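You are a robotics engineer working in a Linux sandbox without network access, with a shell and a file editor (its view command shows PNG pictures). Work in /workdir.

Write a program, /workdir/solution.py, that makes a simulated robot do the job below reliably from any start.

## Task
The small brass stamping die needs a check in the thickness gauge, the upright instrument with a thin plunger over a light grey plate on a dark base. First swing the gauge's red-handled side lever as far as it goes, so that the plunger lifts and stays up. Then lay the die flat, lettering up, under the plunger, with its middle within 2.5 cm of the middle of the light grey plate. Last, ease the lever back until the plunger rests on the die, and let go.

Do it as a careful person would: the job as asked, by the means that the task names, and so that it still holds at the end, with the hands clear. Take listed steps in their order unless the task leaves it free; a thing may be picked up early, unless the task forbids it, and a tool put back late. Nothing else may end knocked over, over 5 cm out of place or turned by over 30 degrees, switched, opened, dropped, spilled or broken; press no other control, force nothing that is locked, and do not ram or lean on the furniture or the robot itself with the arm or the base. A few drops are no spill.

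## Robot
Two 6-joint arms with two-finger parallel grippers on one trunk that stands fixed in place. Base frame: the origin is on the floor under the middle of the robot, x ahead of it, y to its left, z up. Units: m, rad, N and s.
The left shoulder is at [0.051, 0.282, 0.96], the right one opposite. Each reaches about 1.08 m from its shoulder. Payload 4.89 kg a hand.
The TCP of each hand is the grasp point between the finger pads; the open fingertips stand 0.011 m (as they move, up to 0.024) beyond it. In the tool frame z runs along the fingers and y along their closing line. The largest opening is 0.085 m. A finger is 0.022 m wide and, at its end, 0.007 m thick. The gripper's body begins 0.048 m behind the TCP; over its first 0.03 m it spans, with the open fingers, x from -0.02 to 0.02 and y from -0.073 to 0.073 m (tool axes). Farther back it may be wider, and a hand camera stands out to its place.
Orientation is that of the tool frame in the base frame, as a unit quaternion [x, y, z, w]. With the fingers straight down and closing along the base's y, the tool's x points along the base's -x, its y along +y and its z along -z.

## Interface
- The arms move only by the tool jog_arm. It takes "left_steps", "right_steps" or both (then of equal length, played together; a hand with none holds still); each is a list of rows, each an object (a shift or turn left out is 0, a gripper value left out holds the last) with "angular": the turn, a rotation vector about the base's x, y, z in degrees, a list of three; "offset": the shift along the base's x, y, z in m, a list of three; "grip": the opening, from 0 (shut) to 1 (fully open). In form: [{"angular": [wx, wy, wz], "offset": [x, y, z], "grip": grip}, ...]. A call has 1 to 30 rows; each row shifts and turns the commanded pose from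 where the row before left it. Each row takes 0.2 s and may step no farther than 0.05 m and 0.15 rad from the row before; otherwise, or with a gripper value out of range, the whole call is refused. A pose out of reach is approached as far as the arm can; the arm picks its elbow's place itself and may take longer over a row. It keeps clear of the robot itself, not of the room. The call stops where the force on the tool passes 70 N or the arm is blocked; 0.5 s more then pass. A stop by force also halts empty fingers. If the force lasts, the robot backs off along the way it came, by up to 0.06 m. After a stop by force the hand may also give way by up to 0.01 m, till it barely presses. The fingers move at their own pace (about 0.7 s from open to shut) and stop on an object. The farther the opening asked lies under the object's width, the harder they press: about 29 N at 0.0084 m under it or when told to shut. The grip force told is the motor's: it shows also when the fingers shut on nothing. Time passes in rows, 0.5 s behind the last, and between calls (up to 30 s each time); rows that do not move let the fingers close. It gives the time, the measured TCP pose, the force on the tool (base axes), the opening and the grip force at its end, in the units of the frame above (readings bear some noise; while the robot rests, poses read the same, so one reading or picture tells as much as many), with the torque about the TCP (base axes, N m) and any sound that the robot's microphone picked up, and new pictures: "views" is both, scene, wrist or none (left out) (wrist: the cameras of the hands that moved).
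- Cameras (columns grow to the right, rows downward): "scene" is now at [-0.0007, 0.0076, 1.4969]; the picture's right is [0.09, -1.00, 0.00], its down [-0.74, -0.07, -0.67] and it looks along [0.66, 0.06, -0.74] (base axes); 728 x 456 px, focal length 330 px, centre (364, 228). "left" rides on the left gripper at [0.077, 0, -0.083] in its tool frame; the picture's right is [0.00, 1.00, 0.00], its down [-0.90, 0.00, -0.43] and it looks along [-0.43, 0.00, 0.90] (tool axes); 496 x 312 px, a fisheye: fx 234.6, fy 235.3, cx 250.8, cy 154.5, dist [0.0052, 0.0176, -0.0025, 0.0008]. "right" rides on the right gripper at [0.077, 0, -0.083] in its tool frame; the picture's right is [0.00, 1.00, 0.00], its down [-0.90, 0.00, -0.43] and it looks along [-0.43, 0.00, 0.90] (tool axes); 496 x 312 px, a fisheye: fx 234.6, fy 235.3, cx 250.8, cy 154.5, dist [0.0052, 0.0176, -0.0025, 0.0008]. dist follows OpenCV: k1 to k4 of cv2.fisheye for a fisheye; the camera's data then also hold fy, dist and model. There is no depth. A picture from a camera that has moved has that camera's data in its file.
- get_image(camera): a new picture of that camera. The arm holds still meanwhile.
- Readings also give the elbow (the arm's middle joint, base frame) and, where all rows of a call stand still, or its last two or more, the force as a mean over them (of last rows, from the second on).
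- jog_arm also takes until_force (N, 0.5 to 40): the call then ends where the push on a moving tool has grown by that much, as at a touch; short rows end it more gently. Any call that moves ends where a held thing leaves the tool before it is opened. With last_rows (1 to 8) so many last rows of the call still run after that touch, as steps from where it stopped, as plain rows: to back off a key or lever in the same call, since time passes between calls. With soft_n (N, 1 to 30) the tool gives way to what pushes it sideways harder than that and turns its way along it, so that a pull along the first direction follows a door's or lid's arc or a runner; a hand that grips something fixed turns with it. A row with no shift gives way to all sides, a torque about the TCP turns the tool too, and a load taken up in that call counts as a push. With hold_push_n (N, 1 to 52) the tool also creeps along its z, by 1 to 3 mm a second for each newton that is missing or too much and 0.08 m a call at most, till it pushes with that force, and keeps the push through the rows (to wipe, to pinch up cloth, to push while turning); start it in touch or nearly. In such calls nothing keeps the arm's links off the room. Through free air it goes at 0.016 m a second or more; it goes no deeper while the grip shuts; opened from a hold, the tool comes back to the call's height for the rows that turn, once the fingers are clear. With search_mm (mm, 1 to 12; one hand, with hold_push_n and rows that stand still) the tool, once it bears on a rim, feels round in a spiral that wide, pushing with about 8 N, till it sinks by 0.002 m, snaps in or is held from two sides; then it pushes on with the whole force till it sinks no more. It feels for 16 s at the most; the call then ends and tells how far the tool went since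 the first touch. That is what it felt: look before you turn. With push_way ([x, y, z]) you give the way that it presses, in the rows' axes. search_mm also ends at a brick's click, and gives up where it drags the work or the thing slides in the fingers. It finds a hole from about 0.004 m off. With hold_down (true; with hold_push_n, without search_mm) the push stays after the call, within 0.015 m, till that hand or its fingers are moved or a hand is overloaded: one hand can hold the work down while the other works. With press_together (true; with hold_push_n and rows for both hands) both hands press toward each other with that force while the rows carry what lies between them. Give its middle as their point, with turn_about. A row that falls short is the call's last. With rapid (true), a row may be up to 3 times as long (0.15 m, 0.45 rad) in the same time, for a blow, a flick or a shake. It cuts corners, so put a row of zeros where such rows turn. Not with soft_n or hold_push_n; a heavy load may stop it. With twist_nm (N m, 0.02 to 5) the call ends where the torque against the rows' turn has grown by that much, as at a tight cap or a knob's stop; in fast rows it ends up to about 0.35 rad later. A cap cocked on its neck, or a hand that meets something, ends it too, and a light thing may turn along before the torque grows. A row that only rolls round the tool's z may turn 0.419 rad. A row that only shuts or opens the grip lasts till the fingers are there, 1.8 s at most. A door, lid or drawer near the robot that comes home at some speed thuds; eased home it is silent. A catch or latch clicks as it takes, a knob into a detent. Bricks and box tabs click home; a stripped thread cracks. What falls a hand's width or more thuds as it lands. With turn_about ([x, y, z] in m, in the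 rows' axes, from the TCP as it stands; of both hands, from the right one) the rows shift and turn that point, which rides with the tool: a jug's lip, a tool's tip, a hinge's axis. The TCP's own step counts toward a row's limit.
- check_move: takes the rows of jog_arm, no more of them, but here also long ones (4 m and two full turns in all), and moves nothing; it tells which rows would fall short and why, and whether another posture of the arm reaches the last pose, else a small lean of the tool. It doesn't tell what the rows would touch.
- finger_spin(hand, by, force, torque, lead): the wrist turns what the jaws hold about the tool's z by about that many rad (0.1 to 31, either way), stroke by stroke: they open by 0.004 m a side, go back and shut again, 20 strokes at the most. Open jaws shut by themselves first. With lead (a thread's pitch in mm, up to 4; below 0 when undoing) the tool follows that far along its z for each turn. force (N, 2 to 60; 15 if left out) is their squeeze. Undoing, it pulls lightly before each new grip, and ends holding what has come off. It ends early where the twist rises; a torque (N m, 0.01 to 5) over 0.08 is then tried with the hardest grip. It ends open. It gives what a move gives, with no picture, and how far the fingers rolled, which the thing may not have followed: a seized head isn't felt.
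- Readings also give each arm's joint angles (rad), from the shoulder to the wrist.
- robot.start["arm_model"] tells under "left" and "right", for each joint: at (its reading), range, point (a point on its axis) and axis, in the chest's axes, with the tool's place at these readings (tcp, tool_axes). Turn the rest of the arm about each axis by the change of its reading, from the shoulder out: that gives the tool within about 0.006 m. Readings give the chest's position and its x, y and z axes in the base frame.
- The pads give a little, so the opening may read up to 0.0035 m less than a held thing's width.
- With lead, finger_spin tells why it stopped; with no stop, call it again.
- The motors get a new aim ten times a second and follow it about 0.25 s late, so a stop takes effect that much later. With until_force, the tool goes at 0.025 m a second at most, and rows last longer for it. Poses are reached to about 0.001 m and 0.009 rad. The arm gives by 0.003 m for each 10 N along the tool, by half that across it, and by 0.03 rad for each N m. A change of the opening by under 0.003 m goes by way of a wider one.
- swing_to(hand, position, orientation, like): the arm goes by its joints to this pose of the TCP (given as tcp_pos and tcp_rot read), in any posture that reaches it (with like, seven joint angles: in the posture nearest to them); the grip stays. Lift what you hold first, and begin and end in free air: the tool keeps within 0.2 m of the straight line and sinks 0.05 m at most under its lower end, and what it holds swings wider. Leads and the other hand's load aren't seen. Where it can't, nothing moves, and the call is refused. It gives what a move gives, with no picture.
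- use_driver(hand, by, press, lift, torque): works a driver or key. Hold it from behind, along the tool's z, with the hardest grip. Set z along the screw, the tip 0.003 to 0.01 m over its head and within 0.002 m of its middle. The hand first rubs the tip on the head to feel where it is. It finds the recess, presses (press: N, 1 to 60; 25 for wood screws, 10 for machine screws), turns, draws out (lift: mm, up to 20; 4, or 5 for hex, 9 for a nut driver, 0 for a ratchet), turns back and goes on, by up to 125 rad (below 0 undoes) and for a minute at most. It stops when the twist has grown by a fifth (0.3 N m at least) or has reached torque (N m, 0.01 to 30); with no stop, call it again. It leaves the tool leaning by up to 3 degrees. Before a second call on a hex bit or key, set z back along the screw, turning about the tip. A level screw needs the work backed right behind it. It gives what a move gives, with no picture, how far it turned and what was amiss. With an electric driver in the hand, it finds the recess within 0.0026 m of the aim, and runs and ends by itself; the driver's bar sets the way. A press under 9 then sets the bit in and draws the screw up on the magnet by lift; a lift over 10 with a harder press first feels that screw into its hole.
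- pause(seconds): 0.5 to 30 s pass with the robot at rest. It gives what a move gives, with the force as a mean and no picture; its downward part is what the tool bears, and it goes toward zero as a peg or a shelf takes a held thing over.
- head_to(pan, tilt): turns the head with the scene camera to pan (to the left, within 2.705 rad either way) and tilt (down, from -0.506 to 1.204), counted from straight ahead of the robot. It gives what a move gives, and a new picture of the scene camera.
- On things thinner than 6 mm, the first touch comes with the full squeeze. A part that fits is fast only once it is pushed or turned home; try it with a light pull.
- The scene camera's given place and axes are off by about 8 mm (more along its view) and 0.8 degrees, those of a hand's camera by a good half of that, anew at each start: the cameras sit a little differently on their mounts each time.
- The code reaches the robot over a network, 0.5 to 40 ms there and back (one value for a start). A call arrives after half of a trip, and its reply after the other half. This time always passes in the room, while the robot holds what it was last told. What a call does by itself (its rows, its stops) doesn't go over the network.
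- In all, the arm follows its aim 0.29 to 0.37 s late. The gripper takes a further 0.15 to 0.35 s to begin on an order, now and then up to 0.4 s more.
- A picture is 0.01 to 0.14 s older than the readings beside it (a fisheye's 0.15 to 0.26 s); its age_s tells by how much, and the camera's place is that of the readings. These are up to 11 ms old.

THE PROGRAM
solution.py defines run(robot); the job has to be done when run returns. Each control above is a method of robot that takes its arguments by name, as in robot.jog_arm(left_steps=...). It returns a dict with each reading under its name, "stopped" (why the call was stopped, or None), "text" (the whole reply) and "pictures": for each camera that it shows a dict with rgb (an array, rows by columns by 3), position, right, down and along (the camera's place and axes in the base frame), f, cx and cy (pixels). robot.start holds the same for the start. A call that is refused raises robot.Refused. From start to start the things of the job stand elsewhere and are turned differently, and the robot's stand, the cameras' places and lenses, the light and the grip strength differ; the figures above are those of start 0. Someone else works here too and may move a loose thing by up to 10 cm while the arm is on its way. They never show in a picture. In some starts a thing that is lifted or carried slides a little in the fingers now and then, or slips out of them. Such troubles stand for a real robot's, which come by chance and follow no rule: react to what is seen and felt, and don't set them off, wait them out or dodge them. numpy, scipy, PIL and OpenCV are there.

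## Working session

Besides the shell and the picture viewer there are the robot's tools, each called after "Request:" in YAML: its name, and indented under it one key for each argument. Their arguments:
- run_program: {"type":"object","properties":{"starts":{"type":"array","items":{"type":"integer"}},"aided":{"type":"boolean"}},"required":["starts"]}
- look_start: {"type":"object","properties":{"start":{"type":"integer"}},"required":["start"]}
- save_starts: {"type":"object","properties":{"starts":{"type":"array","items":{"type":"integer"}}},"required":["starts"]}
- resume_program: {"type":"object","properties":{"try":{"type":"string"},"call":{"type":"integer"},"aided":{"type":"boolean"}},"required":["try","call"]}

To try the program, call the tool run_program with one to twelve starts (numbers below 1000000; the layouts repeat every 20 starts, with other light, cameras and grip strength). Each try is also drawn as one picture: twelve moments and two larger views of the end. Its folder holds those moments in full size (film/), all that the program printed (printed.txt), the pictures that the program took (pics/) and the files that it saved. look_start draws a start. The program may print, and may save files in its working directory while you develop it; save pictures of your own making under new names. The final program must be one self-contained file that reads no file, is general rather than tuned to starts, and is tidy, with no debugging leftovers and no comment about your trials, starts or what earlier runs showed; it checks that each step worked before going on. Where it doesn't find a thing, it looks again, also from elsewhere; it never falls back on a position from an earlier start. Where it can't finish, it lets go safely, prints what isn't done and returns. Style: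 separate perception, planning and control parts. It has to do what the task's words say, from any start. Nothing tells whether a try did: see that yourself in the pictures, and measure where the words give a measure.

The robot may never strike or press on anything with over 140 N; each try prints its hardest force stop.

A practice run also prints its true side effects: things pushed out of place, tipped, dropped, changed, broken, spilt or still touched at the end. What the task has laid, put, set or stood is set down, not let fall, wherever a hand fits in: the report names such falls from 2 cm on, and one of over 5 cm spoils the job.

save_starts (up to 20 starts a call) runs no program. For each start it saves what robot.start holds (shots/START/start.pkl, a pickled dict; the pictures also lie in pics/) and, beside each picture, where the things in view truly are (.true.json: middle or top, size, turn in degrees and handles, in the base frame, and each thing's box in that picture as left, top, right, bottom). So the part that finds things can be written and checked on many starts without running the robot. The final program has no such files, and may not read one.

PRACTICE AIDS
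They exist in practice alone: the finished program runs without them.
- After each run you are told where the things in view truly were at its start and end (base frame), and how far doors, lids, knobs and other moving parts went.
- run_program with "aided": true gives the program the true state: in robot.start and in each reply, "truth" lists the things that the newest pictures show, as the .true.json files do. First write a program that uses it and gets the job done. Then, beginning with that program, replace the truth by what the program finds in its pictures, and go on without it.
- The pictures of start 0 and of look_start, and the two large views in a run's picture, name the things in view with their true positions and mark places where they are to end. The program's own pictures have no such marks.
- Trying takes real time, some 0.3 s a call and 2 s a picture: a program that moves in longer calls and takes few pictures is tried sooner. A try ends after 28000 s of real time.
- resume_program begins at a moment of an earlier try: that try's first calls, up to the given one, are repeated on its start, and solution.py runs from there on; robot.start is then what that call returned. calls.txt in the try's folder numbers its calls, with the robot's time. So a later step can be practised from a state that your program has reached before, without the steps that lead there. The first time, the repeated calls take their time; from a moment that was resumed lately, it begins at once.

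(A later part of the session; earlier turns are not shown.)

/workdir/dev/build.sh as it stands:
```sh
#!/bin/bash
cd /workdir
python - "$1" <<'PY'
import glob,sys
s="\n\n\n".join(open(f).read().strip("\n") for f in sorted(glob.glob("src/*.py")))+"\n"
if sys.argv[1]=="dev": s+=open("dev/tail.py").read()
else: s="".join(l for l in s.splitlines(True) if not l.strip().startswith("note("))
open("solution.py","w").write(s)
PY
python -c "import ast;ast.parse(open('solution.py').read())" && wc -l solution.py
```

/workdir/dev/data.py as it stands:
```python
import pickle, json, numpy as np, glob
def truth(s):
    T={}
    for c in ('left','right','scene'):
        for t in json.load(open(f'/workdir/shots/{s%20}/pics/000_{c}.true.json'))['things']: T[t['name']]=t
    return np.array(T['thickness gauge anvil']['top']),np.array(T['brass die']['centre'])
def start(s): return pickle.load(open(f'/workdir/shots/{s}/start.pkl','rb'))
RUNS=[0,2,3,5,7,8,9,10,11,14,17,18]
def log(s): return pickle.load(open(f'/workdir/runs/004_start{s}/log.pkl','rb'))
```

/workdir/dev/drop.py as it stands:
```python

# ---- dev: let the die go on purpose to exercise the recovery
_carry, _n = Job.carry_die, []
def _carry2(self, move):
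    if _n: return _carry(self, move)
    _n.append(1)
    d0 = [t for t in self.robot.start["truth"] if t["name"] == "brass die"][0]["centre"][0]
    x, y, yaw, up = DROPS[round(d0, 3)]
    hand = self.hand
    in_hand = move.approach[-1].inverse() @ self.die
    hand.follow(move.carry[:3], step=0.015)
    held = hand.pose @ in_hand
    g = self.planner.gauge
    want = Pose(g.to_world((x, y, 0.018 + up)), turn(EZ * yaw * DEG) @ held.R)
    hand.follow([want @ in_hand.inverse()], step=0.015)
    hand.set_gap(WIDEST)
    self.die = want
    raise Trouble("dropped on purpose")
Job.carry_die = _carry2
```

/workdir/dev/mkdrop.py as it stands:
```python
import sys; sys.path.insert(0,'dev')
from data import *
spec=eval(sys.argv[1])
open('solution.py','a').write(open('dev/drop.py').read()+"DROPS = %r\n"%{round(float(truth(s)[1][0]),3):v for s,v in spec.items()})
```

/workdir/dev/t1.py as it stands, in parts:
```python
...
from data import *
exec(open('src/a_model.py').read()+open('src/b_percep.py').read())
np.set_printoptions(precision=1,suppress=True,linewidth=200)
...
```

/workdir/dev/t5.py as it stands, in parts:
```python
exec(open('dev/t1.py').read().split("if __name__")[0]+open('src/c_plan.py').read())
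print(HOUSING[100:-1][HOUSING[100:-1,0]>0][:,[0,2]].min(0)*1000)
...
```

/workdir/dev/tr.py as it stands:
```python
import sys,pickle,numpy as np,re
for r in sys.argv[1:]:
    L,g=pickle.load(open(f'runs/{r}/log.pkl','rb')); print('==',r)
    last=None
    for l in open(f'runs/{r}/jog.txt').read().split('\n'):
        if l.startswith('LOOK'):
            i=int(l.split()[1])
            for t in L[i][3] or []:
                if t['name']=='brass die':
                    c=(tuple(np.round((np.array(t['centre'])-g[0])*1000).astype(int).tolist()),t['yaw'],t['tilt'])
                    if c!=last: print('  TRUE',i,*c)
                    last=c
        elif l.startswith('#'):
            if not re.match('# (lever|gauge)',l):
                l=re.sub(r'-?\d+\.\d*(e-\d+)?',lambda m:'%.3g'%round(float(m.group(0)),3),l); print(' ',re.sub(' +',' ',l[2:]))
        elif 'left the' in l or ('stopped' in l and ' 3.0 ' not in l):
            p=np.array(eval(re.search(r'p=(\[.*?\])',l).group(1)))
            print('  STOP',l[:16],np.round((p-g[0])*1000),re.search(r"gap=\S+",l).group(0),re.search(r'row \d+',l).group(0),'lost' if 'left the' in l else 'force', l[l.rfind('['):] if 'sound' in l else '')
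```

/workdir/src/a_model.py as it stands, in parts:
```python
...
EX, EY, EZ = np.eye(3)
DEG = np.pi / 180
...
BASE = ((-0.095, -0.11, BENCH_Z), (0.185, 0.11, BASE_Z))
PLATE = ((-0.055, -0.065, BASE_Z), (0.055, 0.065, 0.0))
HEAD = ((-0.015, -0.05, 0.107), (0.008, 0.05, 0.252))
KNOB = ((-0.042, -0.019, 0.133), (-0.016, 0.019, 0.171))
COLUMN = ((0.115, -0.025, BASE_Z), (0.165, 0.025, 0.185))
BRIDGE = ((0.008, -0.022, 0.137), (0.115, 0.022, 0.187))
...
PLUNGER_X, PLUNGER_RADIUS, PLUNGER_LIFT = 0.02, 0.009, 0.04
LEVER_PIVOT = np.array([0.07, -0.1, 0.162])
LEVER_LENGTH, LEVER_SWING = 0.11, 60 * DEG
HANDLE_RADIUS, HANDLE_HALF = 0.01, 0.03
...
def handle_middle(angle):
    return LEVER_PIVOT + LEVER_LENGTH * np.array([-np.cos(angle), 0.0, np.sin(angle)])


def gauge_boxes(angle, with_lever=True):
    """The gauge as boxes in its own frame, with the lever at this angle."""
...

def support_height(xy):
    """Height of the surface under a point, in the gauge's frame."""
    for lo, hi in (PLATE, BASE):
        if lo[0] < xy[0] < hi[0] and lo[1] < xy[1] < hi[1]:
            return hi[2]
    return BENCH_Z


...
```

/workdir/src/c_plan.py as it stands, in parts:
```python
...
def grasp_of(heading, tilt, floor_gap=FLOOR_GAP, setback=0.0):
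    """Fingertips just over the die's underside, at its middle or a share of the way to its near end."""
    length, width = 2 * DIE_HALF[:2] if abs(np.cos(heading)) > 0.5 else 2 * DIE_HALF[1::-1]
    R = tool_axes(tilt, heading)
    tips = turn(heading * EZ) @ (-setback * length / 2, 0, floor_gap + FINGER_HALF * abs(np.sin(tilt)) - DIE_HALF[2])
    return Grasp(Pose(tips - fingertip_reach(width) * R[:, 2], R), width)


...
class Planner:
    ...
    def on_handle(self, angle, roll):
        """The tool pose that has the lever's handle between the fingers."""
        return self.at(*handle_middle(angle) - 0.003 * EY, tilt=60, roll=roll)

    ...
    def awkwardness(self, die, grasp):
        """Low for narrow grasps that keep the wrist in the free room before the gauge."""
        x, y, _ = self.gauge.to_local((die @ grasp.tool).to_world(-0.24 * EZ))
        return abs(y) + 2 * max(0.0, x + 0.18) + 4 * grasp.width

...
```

```bash
cd /workdir && tail -1 runs/008_start12/solution.py; dev/build.sh dev && python dev/mkdrop.py "{32:(-0.108,0,0,0.01),39:(-0.108,0.02,20,0.01),33:(-0.11,0,0,0.0),36:(-0.1,0.0,60,0.0),27:(-0.112,-0.03,10,0.02),24:(-0.105,0.05,90,0.015)}" && tail -1 solution.py
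```

```text
DROPS = {0.53: (-0.103, 0, 0, 0), 0.546: (-0.065, 0, 0, 0), 0.521: (-0.101, 0, 0, 0), 0.46: (-0.108, 0.0, 0, 0), 0.664: (-0.108, -0.03, -30, 0)}
1243 solution.py
DROPS = {0.46: (-0.108, 0, 0, 0.01), 0.521: (-0.108, 0.02, 20, 0.01), 0.53: (-0.11, 0, 0, 0.0), 0.664: (-0.1, 0.0, 60, 0.0), 0.621: (-0.112, -0.03, 10, 0.02), 0.688: (-0.105, 0.05, 90, 0.015)}
```

Request:
run_program:
  starts: [32,39,33,36,27,24]
  aided: true

```text
start 32: the program ran to its end; ended at 166 s after 101 calls; force stops 0; side effects: none; picture: runs/011_start32/film.png
truly, at the start (base frame, m): thickness gauge lifting lever middle [0.8, 0.149, 1.0], turned to -0.0 degrees (shut 0.0, open 60.0); brass die middle [0.46, 0.216, 0.808], turned -90.0 degrees; thickness gauge anvil top [0.805, 0.23, 0.838], turned -90.0 degrees
truly, at the end (base frame, m): thickness gauge lifting lever middle [0.807, 0.149, 1.03], turned to 23.7 degrees (shut 0.0, open 60.0); brass die middle [0.807, 0.229, 0.846], turned 0.0 degrees; thickness gauge anvil top [0.805, 0.23, 0.838], turned -90.0 degrees; thickness gauge power switch middle [0.777, 0.23, 0.99], turned to 0.0 degrees (shut 0.0, open 90.0); thickness gauge foot middle [0.825, 0.23, 0.909], slid to 0.0158 (shut 0.0, open 0.04); board coupon middle [0.605, -0.048, 0.801], turned -92.0 degrees; board coupon middle [0.705, -0.048, 0.801], turned -90.0 degrees; board coupon middle [0.505, -0.048, 0.801], turned -93.0 degrees
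truly, parts that move: thickness gauge lifting lever turns from 0 (shut) to 60 (open) degrees: -0 at the start, -0 to 60 on the way, 23.7 at the end; thickness gauge power switch turns from 0 (shut) to 90 (open) degrees: 0 at the start, 0 to 0 on the way, 0 at the end; thickness gauge foot slides from 0 (shut) to 40 (open) mm: -0 at the start, -0 to 40 on the way, 15.8 at the end; counting scale power switch turns from 0 (shut) to 90 (open) degrees: 0 at the start, 0 to 0 on the way, 0 at the end
STOP stopped in row 7 (left hand): the held thing left the tool; the commanded pose is now the measured one
Trying again: the left hand fell short of its aim.
Done: the plunger rests on the die.

start 39: the program ran to its end; ended at 249 s after 161 calls; force stops 0; side effects: none; picture: runs/011_start39/film.png
truly, at the start (base frame, m): thickness gauge lifting lever middle [0.8, 0.099, 1.0], turned to -0.0 degrees (shut 0.0, open 60.0); brass die middle [0.521, 0.141, 0.808], turned -90.0 degrees; thickness gauge anvil top [0.805, 0.18, 0.838], turned -90.0 degrees; thickness gauge power switch middle [0.777, 0.18, 0.99], turned to 0.0 degrees (shut 0.0, open 90.0); board coupon middle [0.589, -0.05, 0.801], turned -93.0 degrees; star bow middle [0.52, -0.292, 0.813], turned -20.0 degrees; star bow middle [0.59, -0.292, 0.813], turned -95.0 degrees
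truly, at the end (base frame, m): thickness gauge lifting lever middle [0.807, 0.099, 1.03], turned to 23.7 degrees (shut 0.0, open 60.0); brass die middle [0.804, 0.179, 0.846], turned -1.0 degrees; thickness gauge anvil top [0.805, 0.18, 0.838], turned -90.0 degrees; thickness gauge power switch middle [0.777, 0.18, 0.99], turned to 0.0 degrees (shut 0.0, open 90.0); thickness gauge foot middle [0.825, 0.18, 0.909], slid to 0.0158 (shut 0.0, open 0.04); board coupon middle [0.589, -0.05, 0.801], turned -93.0 degrees; board coupon middle [0.689, -0.05, 0.801], turned -92.0 degrees; board coupon middle [0.789, -0.05, 0.801], turned -90.0 degrees
truly, parts that move: thickness gauge lifting lever turns from 0 (shut) to 60 (open) degrees: -0 at the start, -0 to 60 on the way, 23.7 at the end; thickness gauge power switch turns from 0 (shut) to 90 (open) degrees: 0 at the start, 0 to 0 on the way, 0 at the end; thickness gauge foot slides from 0 (shut) to 40 (open) mm: -0 at the start, -0 to 40 on the way, 15.8 at the end; counting scale power switch turns from 0 (shut) to 90 (open) degrees: 0 at the start, 0 to 0 on the way, 0 at the end; counting scale tare button slides from 0 (shut) to 5 (open) mm: -0 at the start, -0 to -0 on the way, -0 at the end
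Trying again: the die does not show where it was found.
STOP stopped in row 6 (left hand): the held thing left the tool; the commanded pose is now the measured one
Trying again: stopped in row 6 (left hand): the held thing left the tool.
STOP stopped in row 11 (left hand): the held thing left the tool; the commanded pose is now the measured one
Trying again: stopped in row 11 (left hand): the held thing left the tool.
Done: the plunger rests on the die.

start 33: the program ran to its end; ended at 222 s after 135 calls; force stops 0; side effects: none; picture: runs/011_start33/film.png
truly, at the start (base frame, m): thickness gauge lifting lever middle [0.75, 0.099, 1.0], turned to -0.0 degrees (shut 0.0, open 60.0); brass die middle [0.53, 0.284, 0.808], turned -90.0 degrees; thickness gauge anvil top [0.755, 0.18, 0.838], turned -90.0 degrees; board coupon middle [0.455, -0.012, 0.801], turned -93.0 degrees; board coupon middle [0.555, -0.012, 0.801], turned -92.0 degrees; star bow middle [0.47, -0.292, 0.813], turned -20.0 degrees; thickness gauge power switch middle [0.727, 0.18, 0.99], turned to 0.0 degrees (shut 0.0, open 90.0); star bow middle [0.54, -0.292, 0.813], turned -95.0 degrees; board coupon middle [0.655, -0.012, 0.801], turned -90.0 degrees
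truly, at the end (base frame, m): thickness gauge lifting lever middle [0.757, 0.099, 1.03], turned to 23.7 degrees (shut 0.0, open 60.0); brass die middle [0.763, 0.18, 0.846], turned 90.0 degrees; thickness gauge anvil top [0.755, 0.18, 0.838], turned -90.0 degrees; thickness gauge power switch middle [0.727, 0.18, 0.99], turned to 0.0 degrees (shut 0.0, open 90.0); thickness gauge foot middle [0.775, 0.18, 0.909], slid to 0.0158 (shut 0.0, open 0.04); board coupon middle [0.555, -0.012, 0.801], turned -92.0 degrees; board coupon middle [0.655, -0.012, 0.801], turned -90.0 degrees; board coupon middle [0.455, -0.012, 0.801], turned -93.0 degrees
truly, parts that move: thickness gauge lifting lever turns from 0 (shut) to 60 (open) degrees: -0 at the start, -0 to 60 on the way, 23.7 at the end; thickness gauge power switch turns from 0 (shut) to 90 (open) degrees: 0 at the start, 0 to 0 on the way, 0 at the end; thickness gauge foot slides from 0 (shut) to 40 (open) mm: -0 at the start, -0 to 40 on the way, 15.8 at the end; counting scale power switch turns from 0 (shut) to 90 (open) degrees: 0 at the start, 0 to 0 on the way, 0 at the end
Trying again: dropped on purpose.
Done: the plunger rests on the die.

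start 36: the program ran to its end; ended at 303 s after 186 calls; force stops 0; side effects: none; picture: runs/011_start36/film.png
truly, at the start (base frame, m): thickness gauge lifting lever middle [0.9, 0.098, 1.0], turned to -0.0 degrees (shut 0.0, open 60.0); brass die middle [0.664, 0.097, 0.808], turned -90.0 degrees; thickness gauge anvil top [0.905, 0.18, 0.838], turned -90.0 degrees
truly, at the end (base frame, m): thickness gauge lifting lever middle [0.907, 0.098, 1.03], turned to 23.7 degrees (shut 0.0, open 60.0); brass die middle [0.913, 0.18, 0.846], turned -90.0 degrees; thickness gauge anvil top [0.905, 0.18, 0.838], turned -90.0 degrees; thickness gauge power switch middle [0.877, 0.18, 0.99], turned to 0.0 degrees (shut 0.0, open 90.0); thickness gauge foot middle [0.925, 0.18, 0.909], slid to 0.0158 (shut 0.0, open 0.04); board coupon middle [0.705, -0.154, 0.801], turned -92.0 degrees
truly, parts that move: thickness gauge lifting lever turns from 0 (shut) to 60 (open) degrees: -0 at the start, -0 to 60 on the way, 23.7 at the end; thickness gauge power switch turns from 0 (shut) to 90 (open) degrees: 0 at the start, 0 to 0 on the way, 0 at the end; thickness gauge foot slides from 0 (shut) to 40 (open) mm: -0 at the start, -0 to 40 on the way, 15.8 at the end; counting scale power switch turns from 0 (shut) to 90 (open) degrees: 0 at the start, 0 to 0 on the way, 0 at the end
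Trying again: the die is not between the fingers.
Trying again: dropped on purpose.
STOP stopped in row 8 (left hand): the held thing left the tool; the commanded pose is now the measured one
Trying again: stopped in row 8 (left hand): the held thing left the tool.
Done: the plunger rests on the die.

start 27: the program ran to its end; ended at 269 s after 170 calls; force stops 0; side effects: none; picture: runs/011_start27/film.png
truly, at the start (base frame, m): thickness gauge lifting lever middle [0.8, 0.099, 1.0], turned to -0.0 degrees (shut 0.0, open 60.0); brass die middle [0.621, 0.361, 0.808], turned -90.0 degrees; thickness gauge anvil top [0.805, 0.18, 0.838], turned -90.0 degrees; thickness gauge power switch middle [0.777, 0.18, 0.99], turned to 0.0 degrees (shut 0.0, open 90.0)
truly, at the end (base frame, m): thickness gauge lifting lever middle [0.807, 0.099, 1.03], turned to 23.7 degrees (shut 0.0, open 60.0); brass die middle [0.812, 0.18, 0.846], turned 89.0 degrees; thickness gauge anvil top [0.805, 0.18, 0.838], turned -90.0 degrees; thickness gauge power switch middle [0.777, 0.18, 0.99], turned to 0.0 degrees (shut 0.0, open 90.0); thickness gauge foot middle [0.825, 0.18, 0.909], slid to 0.0158 (shut 0.0, open 0.04); board coupon middle [0.649, -0.05, 0.801], turned -93.0 degrees; board coupon middle [0.749, -0.05, 0.801], turned -92.0 degrees; board coupon middle [0.849, -0.05, 0.801], turned -90.0 degrees
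truly, parts that move: thickness gauge lifting lever turns from 0 (shut) to 60 (open) degrees: -0 at the start, -0 to 60 on the way, 23.7 at the end; thickness gauge power switch turns from 0 (shut) to 90 (open) degrees: 0 at the start, 0 to 0 on the way, 0 at the end; thickness gauge foot slides from 0 (shut) to 40 (open) mm: -0 at the start, -0 to 40 on the way, 15.8 at the end; counting scale power switch turns from 0 (shut) to 90 (open) degrees: 0 at the start, 0 to 0 on the way, 0 at the end; moisture meter power switch turns from 0 (shut) to 90 (open) degrees: 0 at the start, 0 to 0 on the way, 0 at the end
Trying again: stopped in row 2 (left hand): the force on the tool changed by as much as was asked.
Trying again: dropped on purpose.
Done: the plunger rests on the die.

start 24: the program ran to its end; ended at 272 s after 170 calls; force stops 0; side effects: none; picture: runs/011_start24/film.png
truly, at the start (base frame, m): thickness gauge lifting lever middle [0.85, 0.149, 1.0], turned to -0.0 degrees (shut 0.0, open 60.0); brass die middle [0.688, 0.286, 0.808], turned -90.0 degrees; thickness gauge anvil top [0.855, 0.23, 0.838], turned -90.0 degrees; board coupon middle [0.555, 0.028, 0.801], turned -93.0 degrees
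truly, at the end (base frame, m): thickness gauge lifting lever middle [0.857, 0.149, 1.03], turned to 23.7 degrees (shut 0.0, open 60.0); brass die middle [0.862, 0.23, 0.846], turned 90.0 degrees; thickness gauge anvil top [0.855, 0.23, 0.838], turned -90.0 degrees; thickness gauge power switch middle [0.827, 0.23, 0.99], turned to 0.0 degrees (shut 0.0, open 90.0); thickness gauge foot middle [0.875, 0.23, 0.909], slid to 0.0158 (shut 0.0, open 0.04); board coupon middle [0.655, 0.028, 0.801], turned -92.0 degrees; board coupon middle [0.755, 0.028, 0.801], turned -90.0 degrees; board coupon middle [0.555, 0.028, 0.801], turned -93.0 degrees
truly, parts that move: thickness gauge lifting lever turns from 0 (shut) to 60 (open) degrees: -0 at the start, -0 to 60 on the way, 23.7 at the end; thickness gauge power switch turns from 0 (shut) to 90 (open) degrees: 0 at the start, 0 to 0 on the way, 0 at the end; thickness gauge foot slides from 0 (shut) to 40 (open) mm: -0 at the start, -0 to 40 on the way, 15.8 at the end; counting scale power switch turns from 0 (shut) to 90 (open) degrees: 0 at the start, 0 to 0 on the way, 0 at the end
Trying again: dropped on purpose.
STOP stopped in row 27 (left hand): the held thing left the tool; the commanded pose is now the measured one
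Trying again: stopped in row 27 (left hand): the held thing left the tool.
Done: the plunger rests on the die.
```

```bash
cd /workdir && python dev/tr.py 011_start32 011_start39 011_start33 011_start36 011_start27 011_start24 | grep -v "^  move" | cut -c1-130
```

```text
== 011_start32
  TRUE 0 (-347, -14, -29) -90.0 0
  flat 0.92 0.003
  die [-0.346 -0.017 -0.03 ] 89.7 [-0 0 1]
  confirm 0.999 [ 0 -0 -0]
  STOP  72.9 l n=7  p=[ [-354.  -13.    2.] gap=0.0005 row 7 lost 
  TRUE 7 (-359, -14, -29) -89.0 0
  flat 0.92 0.002
  leaning 0.924 [ 0.015 -0.028 1]
  evidence [0.002, 0.026, 0.038, 0.028, 0, 0, 0, 0]
  die [-0.358 -0.017 -0.03] 90.7 [-0 -0 1]
  confirm 0.862 [-0.001 0.001 0]
  TRUE 12 (0, -1, 9) 0.0 0
  flat 0.957 0.016
  die [ 0.002 -0.001 0.008] 180 [0 0e+00 1e+00]
  confirm 0.797 [-0.001 0.001 -0 ]
== 011_start39
  TRUE 0 (-284, -38, -30) -90.0 0
  flat 0.92 0.008
  die [-0.284 -0.041 -0.03 ] 89.5 [-0 0e+00 1e+00]
  TRUE 6 (-285, -138, -30) -87.0 0
  confirm 0 [0 0 0]
  flat 0.92 0.012
  leaning 0.955 [ 0.011 -0.013 1]
  evidence [0.012, 0.036, 0.061, 0.033, 0, 0, 0, 0]
  die [-0.284 -0.141 -0.03 ] 93.3 [-0 -0e+00 1e+00]
  confirm 0.898 [0 0 0 ]
  STOP 107.4 l n=6  p=[ [-278. -100.    3.] gap=0.0001 row 6 lost 
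  TRUE 13 (-285, -120, -30) -88.0 0
  flat 0.92 0.011
  leaning 0.95 [ 0.006 -0.007 1 ]
  evidence [0.011, 0.038, 0.055, 0.034, 0, 0, 0, 0]
  die [-0.284 -0.123 -0.03 ] 91.9 [-0 0e+00 1e+00]
  confirm 0.993 [ 0 0 -0 ]
  STOP 148.4 l n=22  p= [-218.  -41.    6.] gap=0.0000 row 11 lost 
  TRUE 18 (-259, -90, -30) -78.0 0
  flat 1 0
  leaning 0.961 [ 0.009 -0.026 1]
  evidence [0, 0.021, 0.04, 0.037, 0, 0, 0, 0]
  die [-0.258 -0.093 -0.03 ] 102 [ 0 -0 1]
  confirm 1 [ 0 -0 0]
  TRUE 23 (-1, 0, 8) -1.0 0
  flat 1 0.019
  die [-0.001 -0.001 0.008] 179 [0 0e+00 1e+00]
  confirm 0.905 [-0.001 0.001 -0 ]
== 011_start33
  TRUE 0 (-226, 104, -31) -90.0 0
  flat 0.92 0.016
  die [-0.226 0.103 -0.03 ] 89.6 [-0 -0e+00 1e+00]
  confirm 1 [-0 -0 -0]
  TRUE 7 (-166, 10, -31) -74.0 180
  flat 1 0
  leaning 1 [ 0.059 -0.007 0.998]
  evidence [0, -0.008, -0.007, -0.008, 0, 0, 0, 0]
  die [-0.165 0.009 -0.03 ] 106 [-0 -0 -1]
  confirm 0.978 [-0 0.001 -0]
  TRUE 12 (-210, 1, -17) -1.0 90
  flat 0.228 0.015
  leaning 0.978 [0.014 1 0.017]
  evidence [0, -0.007, 0, 0, 0, 0, 0.019, 0]
  die [-0.209 0.001 -0.016 ] 179 [-0.014 -1 -0.017]
  confirm 1 [ 0 0.001 -0]
  TRUE 18 (7, 0, 7) 90.0 0
  flat 1 0.026
  die [0.008 0.001 0.008] -89.5 [ 0 -0e+00 1e+00]
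  confirm 0.9 [-0 0 -0 ]
== 011_start36
  TRUE 0 (-240, -82, -30) -90.0 0
  flat 0.891 0.019
  die [-0.241 -0.084 -0.03] -90.6 [ 0 -0 1]
  confirm 1 [ 0 -0 -0]
  TRUE 7 (-305, -132, -30) -89.0 0
  flat 0.9 0.015
  leaning 0.94 [ 0.012 -0.011 1]
  evidence [0.015, 0.038, 0.056, 0.033, 0, 0, 0, 0]
  die [-0.306 -0.135 -0.03 ] 90.8 [-0 0e+00 1e+00]
  confirm 0.978 [-0.001 -0 -0]
  TRUE 13 (-130, 1, -14) -15.0 25
  flat 0.541 0
  leaning 0.889 [-0.405 0.011 0.914]
  evidence [0, 0.079, 0.002, 0.002, 0, 0, 0, 0]
  die [-0.131 -0.001 -0.014] -14.4 [-0.405 0.011 0.914]
  confirm 1 [ 0.001 -0.001 -0]
  STOP 166.4 l n=22  p= [-147.  -18.   43.] gap=0.0002 row 8 lost 
  TRUE 18 (-135, -11, -15) -12.0 27
  flat 0.674 0.025
  leaning 0.944 [-0.407 0.1 0.908]
  evidence [0, 0.055, 0.015, -0.002, 0, 0, 0, 0]
  die [-0.136 -0.013 -0.015] 168 [-0.407 0.1 0.908]
  confirm 1 [-0 0 -0]
  TRUE 23 (-210, 1, -30) -90.0 0
  flat 0.92 0.017
  die [-0.212 -0.001 -0.03 ] 89.8 [-0 0 1]
  confirm 1 [-0 0.001 -0]
  TRUE 26 (9, 1, 8) -90.0 0
  flat 1 0.028
  die [ 0.008 -0 0.008] 89.5 [0 0e+00 1e+00]
  confirm 0.855 [ 0 0.001 -0 ]
== 011_start27
  TRUE 0 (-186, 181, -29) -90.0 0
  flat 0.94 0.023
  die [-0.186 0.18 -0.03 ] 89.2 [-0 0e+00 1e+00]
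  confirm 0.677 [ 0.001 -0.001 0 ]
  STOP  73.0 l n=4 4.0  [-186.  151.   -6.] gap=0.0853 row 2 force 
  TRUE 7 (-243, 145, -29) -89.0 0
  flat 1 0
  leaning 0.97 [-0.002 -0.01 1]
  evidence [0, 0.031, 0.051, 0.044, 0, 0, 0, 0]
  die [-0.243 0.144 -0.03] -89.5 [-0 0 1]
  confirm 0.87 [-0.001 0.001 -0]
  TRUE 12 (-193, -21, -29) -115.0 180
  flat 1 -0.008
  leaning 1 [ 0.032 -0.005 1]
  evidence [-0.008, -0.008, -0.008, -0.008, 0, 0, 0, 0]
  die [-0.192 -0.023 -0.03 ] 65.3 [-0 0 -1]
  confirm 1 [-0 0.001 -0]
  TRUE 18 (-210, 1, -15) 180.0 90
  flat 0.058 0.005
  leaning 0.989 [-0.012 -1 0.003]
  evidence [0, 0, -0.007, 0, 0, 0.029, 0, 0]
  die [-0.209 -0.001 -0.016] -0.678 [ 0.012 1 -0.003]
  confirm 0.804 [-0 -0 -0]
  TRUE 24 (5, 0, 9) 89.0 0
  flat 0.957 0.038
  die [ 0.006 -0 0.008] -90.8 [0 0e+00 1e+00]
  confirm 0.911 [-0 0.001 -0 ]
== 011_start24
  TRUE 0 (-167, 55, -30) -90.0 0
  flat 0.92 0.016
  die [-0.168 0.055 -0.03 ] 89.6 [-0 -0e+00 1e+00]
  confirm 0.82 [ 0.001 0 -0]
  TRUE 7 (-175, 37, -30) -165.0 180
  flat 1 0
  leaning 0.989 [ 0.035 -0.004 0.999]
  evidence [0, -0.008, -0.008, -0.008, 0, 0, 0, 0]
  die [-0.176 0.037 -0.03 ] -166 [ 0 0 -1]
  confirm 1 [-0 -0.002 -0]
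  TRUE 12 (-210, 1, -16) 180.0 90
  flat 0.123 0.003
  leaning 0.956 [-0.001 -1e+00 -0.009]
  evidence [0, 0, -0.008, 0, 0, 0.023, 0, 0]
  die [-0.21 0.001 -0.016] -0.043 [0.001 1e+00 0.009]
  confirm 0.454 [-0.003 -0.004 -0 ]
  STOP 175.2 l n=27  p= [-46.   2.  32.] gap=0.0000 row 27 lost 
  TRUE 18 (-87, 1, 0) 86.0 0
  flat 0.913 0
  leaning 0.804 [ 0.09 -0.022 0.996]
  evidence [-0.004, 0.035, 0.04, 0.029, 0, 0, 0, 0]
  die [-0.088 0.001 -0.001] -93 [ 0.09 -0.022 0.996]
  confirm 0.783 [ 0 0.001 -0]
  TRUE 23 (7, -1, 8) 90.0 0
  flat 1 0.024
  die [0.007 0.001 0.008] -90.1 [ 0 -0e+00 1e+00]
  confirm 0.871 [ 0.001 0.001 -0 ]
```

```bash
cd /workdir && dev/build.sh final && awk 'length>120{print FILENAME": "FNR": "length": "$0}' solution.py; python - <<'E'
import re,ast
s=open('solution.py').read(); t=ast.parse(s)
names=set()
for n in ast.walk(t):
    if isinstance(n,(ast.FunctionDef,ast.ClassDef)): names.add(n.name); 
    if isinstance(n,ast.FunctionDef): names|={a.arg for a in n.args.args}
    if isinstance(n,ast.Name) and isinstance(n.ctx,ast.Store): names.add(n.id)
    if isinstance(n,(ast.Import,ast.ImportFrom)): names|={(a.asname or a.name) for a in n.names}
print([n for n in names if len(re.findall(r'\b'+n+r'\b',s))<2])
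E
grep -n "with_lever\|note(\|open(\|truth" solution.py; python -m pyflakes solution.py
```

```text
1201 solution.py
solution.py: 709: 126:         return [self.on_handle(angle, roll) for angle in np.linspace(first, last, 2 + int(abs(last - first) / (2 * DEG)))[1:]]
solution.py: 781: 121:             for grasp in sorted((grasp_of(h, 45 * DEG) for h in headings[1::2]), key=lambda g: self.awkwardness(die, g)):
['__matmul__']
115:def gauge_boxes(angle, with_lever=True):
119:    if with_lever:
python3.13: No module named pyflakes
```

```bash
cd /workdir && python - <<'E'
p='src/a_model.py'; s=open(p).read()
a=s.index('def gauge_boxes'); b=s.index('def support_height')
s=s[:a]+'''def gauge_boxes(angle):
    """The gauge as boxes in its own frame, with the lever at this angle."""
    lift, r = PLUNGER_LIFT * angle / LEVER_SWING, PLUNGER_RADIUS
    plunger = ((PLUNGER_X - r, -r, lift), (PLUNGER_X + r, r, 0.14))
    middle, half = handle_middle(angle), np.array([HANDLE_RADIUS, HANDLE_HALF, HANDLE_RADIUS])
    lever = [(c - 0.01, c + 0.01) for c in np.linspace(LEVER_PIVOT, middle, 7) + 0.035 * EY]
    return np.array([BASE, PLATE, HEAD, KNOB, COLUMN, BRIDGE, plunger, (middle - half, middle + half), *lever])


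'''+s[b:]
open(p,'w').write(s)
p='src/c_plan.py'; s=open(p).read()
old='''        return [self.on_handle(angle, roll) for angle in np.linspace(first, last, 2 + int(abs(last - first) / (2 * DEG)))[1:]]
'''
new='''        angles = np.linspace(first, last, 2 + int(abs(last - first) / (2 * DEG)))
        return [self.on_handle(angle, roll) for angle in angles[1:]]
'''
assert old in s; s=s.replace(old,new)
old='''            for grasp in sorted((grasp_of(h, 45 * DEG) for h in headings[1::2]), key=lambda g: self.awkwardness(die, g)):
'''
new='''            grasps = [grasp_of(heading, 45 * DEG) for heading in headings[1::2]]
            for grasp in sorted(grasps, key=lambda g: self.awkwardness(die, g)):
'''
assert old in s; s=s.replace(old,new)
open(p,'w').write(s)
E
dev/build.sh final && awk 'length>120' solution.py; sed -n '/^# The job/,$p' solution.py | sed -n 125,215p
```

```text
1201 solution.py
        try:
            hand.follow([seat], GUARD)
            hand.trim(seat)
            hand.set_gap(CAGE_GAP)
            self.swing_handle(roll, way, expected)
            if way > 0 and planner.handle_angle(hand.pose) < LEVER_UP:
                self.swing_handle(roll, -1, planner.handle_angle(hand.pose) - 5 * DEG)
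        finally:
            hand.set_gap(LOOSE_GAP)
            hand.follow([hand.pose.shifted(-0.09 * hand.pose.R[:, 2])], step=0.02)
        self.read_lever(hand.look())

    def raise_lever(self):
        self.work_lever(1, LEVER_SWING)
        if self.planner.lever < LEVER_UP:
            raise Trouble("the lever does not stay up")

    def lower_lever(self):
        self.work_lever(-1, LEVER_ON_DIE)
        if abs(self.planner.lever - LEVER_ON_DIE) > 4 * DEG:
            raise Trouble("the plunger does not rest on the die")

    # ---- finding the die

    def die_search(self):
        """Views to find the die in: those at hand, then new ones over the bench and from the head."""
        while self.views:
            yield self.views.pop()
        for x, y in ((-0.2, -0.03), (-0.3, 0.15), (-0.3, -0.15), (-0.12, -0.28), (-0.12, 0.25)):
            if self.try_travel(self.planner.at(x, y, 0.28)):
                yield self.hand.look()
        self.try_travel(self.planner.hub().shifted(0.15 * EZ))
        for pan, tilt in HEAD_LOOKS:
            yield head_view(self.robot, pan, tilt)

    def views_from(self, lookouts, count):
        return list(itertools.islice((self.hand.look() for pose in lookouts if self.try_travel(pose)), count))

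    def look_closely(self, point):
        """The die's pose if close views show it near the point, else None."""
        planner, scene = self.planner, (self.planner.gauge, self.planner.lever)
        views = self.views_from(planner.lookouts(point), 1)
        flat = best_of(find_flat_die(view, *scene) for view in views)
        if flat.score > 0.5 and np.linalg.norm(flat.pose.p[:2] - point[:2]) > 0.08:
            point = flat.pose.p
            views = self.views_from(planner.lookouts(point), 1)
            flat = best_of(find_flat_die(view, *scene) for view in views)
        die = flat.pose if flat.score > 0.6 else None
        if (not self.troubled and flat.score > 0.75 and lies_on_one_level(die, planner.gauge)
                and lettering_evidence(views, die, *scene) > 0):
            return die
        views += self.views_from(planner.side_lookouts(point), 3)
        leaning = find_leaning_die(views, point, *scene)
        if leaning.score > 0.55 and (die is None or abs(leaning.pose.R[2, 2]) < LEVEL):
            die = leaning.pose
        if die is None:
            return None
        likely_side = self.die.R[:, 2] if self.die and abs(die.R[2, 2]) < 0.5 else EZ
        return with_lettering(views, die if die.R[:, 2] @ likely_side > 0 else die @ OTHER_SIDE_UP, *scene)

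    def locate_die(self):
        self.hand.set_gap(WIDEST)
        die = self.look_closely(self.die.p) if self.die else None
        search = self.die_search()
        while die is None:
            view = next(search, None)
            if view is None:
                raise Stuck("the die was not found")
            rough = find_flat_die(view, self.planner.gauge, self.planner.lever)
            if rough.score > 0.5:
                die = self.look_closely(rough.pose.p)
        self.die = die

    def confirm_die(self):
        """Check in a new picture that the die still lies where it was found.

        Where it was doubted before and then found in the same place, this view just shows it badly.
        """
        seen = fit_die([self.hand.look()], self.die, ALONG_ITS_FACE, self.planner.gauge, self.planner.lever)
        doubted, self.doubted = self.doubted, None
        if seen.score > 0.4 and np.linalg.norm(seen.pose.p - self.die.p) < 0.006:
            return
        if doubted is None or np.linalg.norm(doubted.p - self.die.p) > 0.004:
            self.doubted = self.die
            raise Trouble("the die does not show where it was found")

    def die_in_place(self):
        gauge = self.planner.gauge
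        plunger = self.die.to_local(gauge.to_world((PLUNGER_X, 0, 0)))
        return (self.die.R[2, 2] > LEVEL and np.linalg.norm(gauge.to_local(self.die.p)[:2]) < NEAR_ENOUGH
                and (np.abs(plunger[:2]) < DIE_HALF[:2] - 0.004).all())
```

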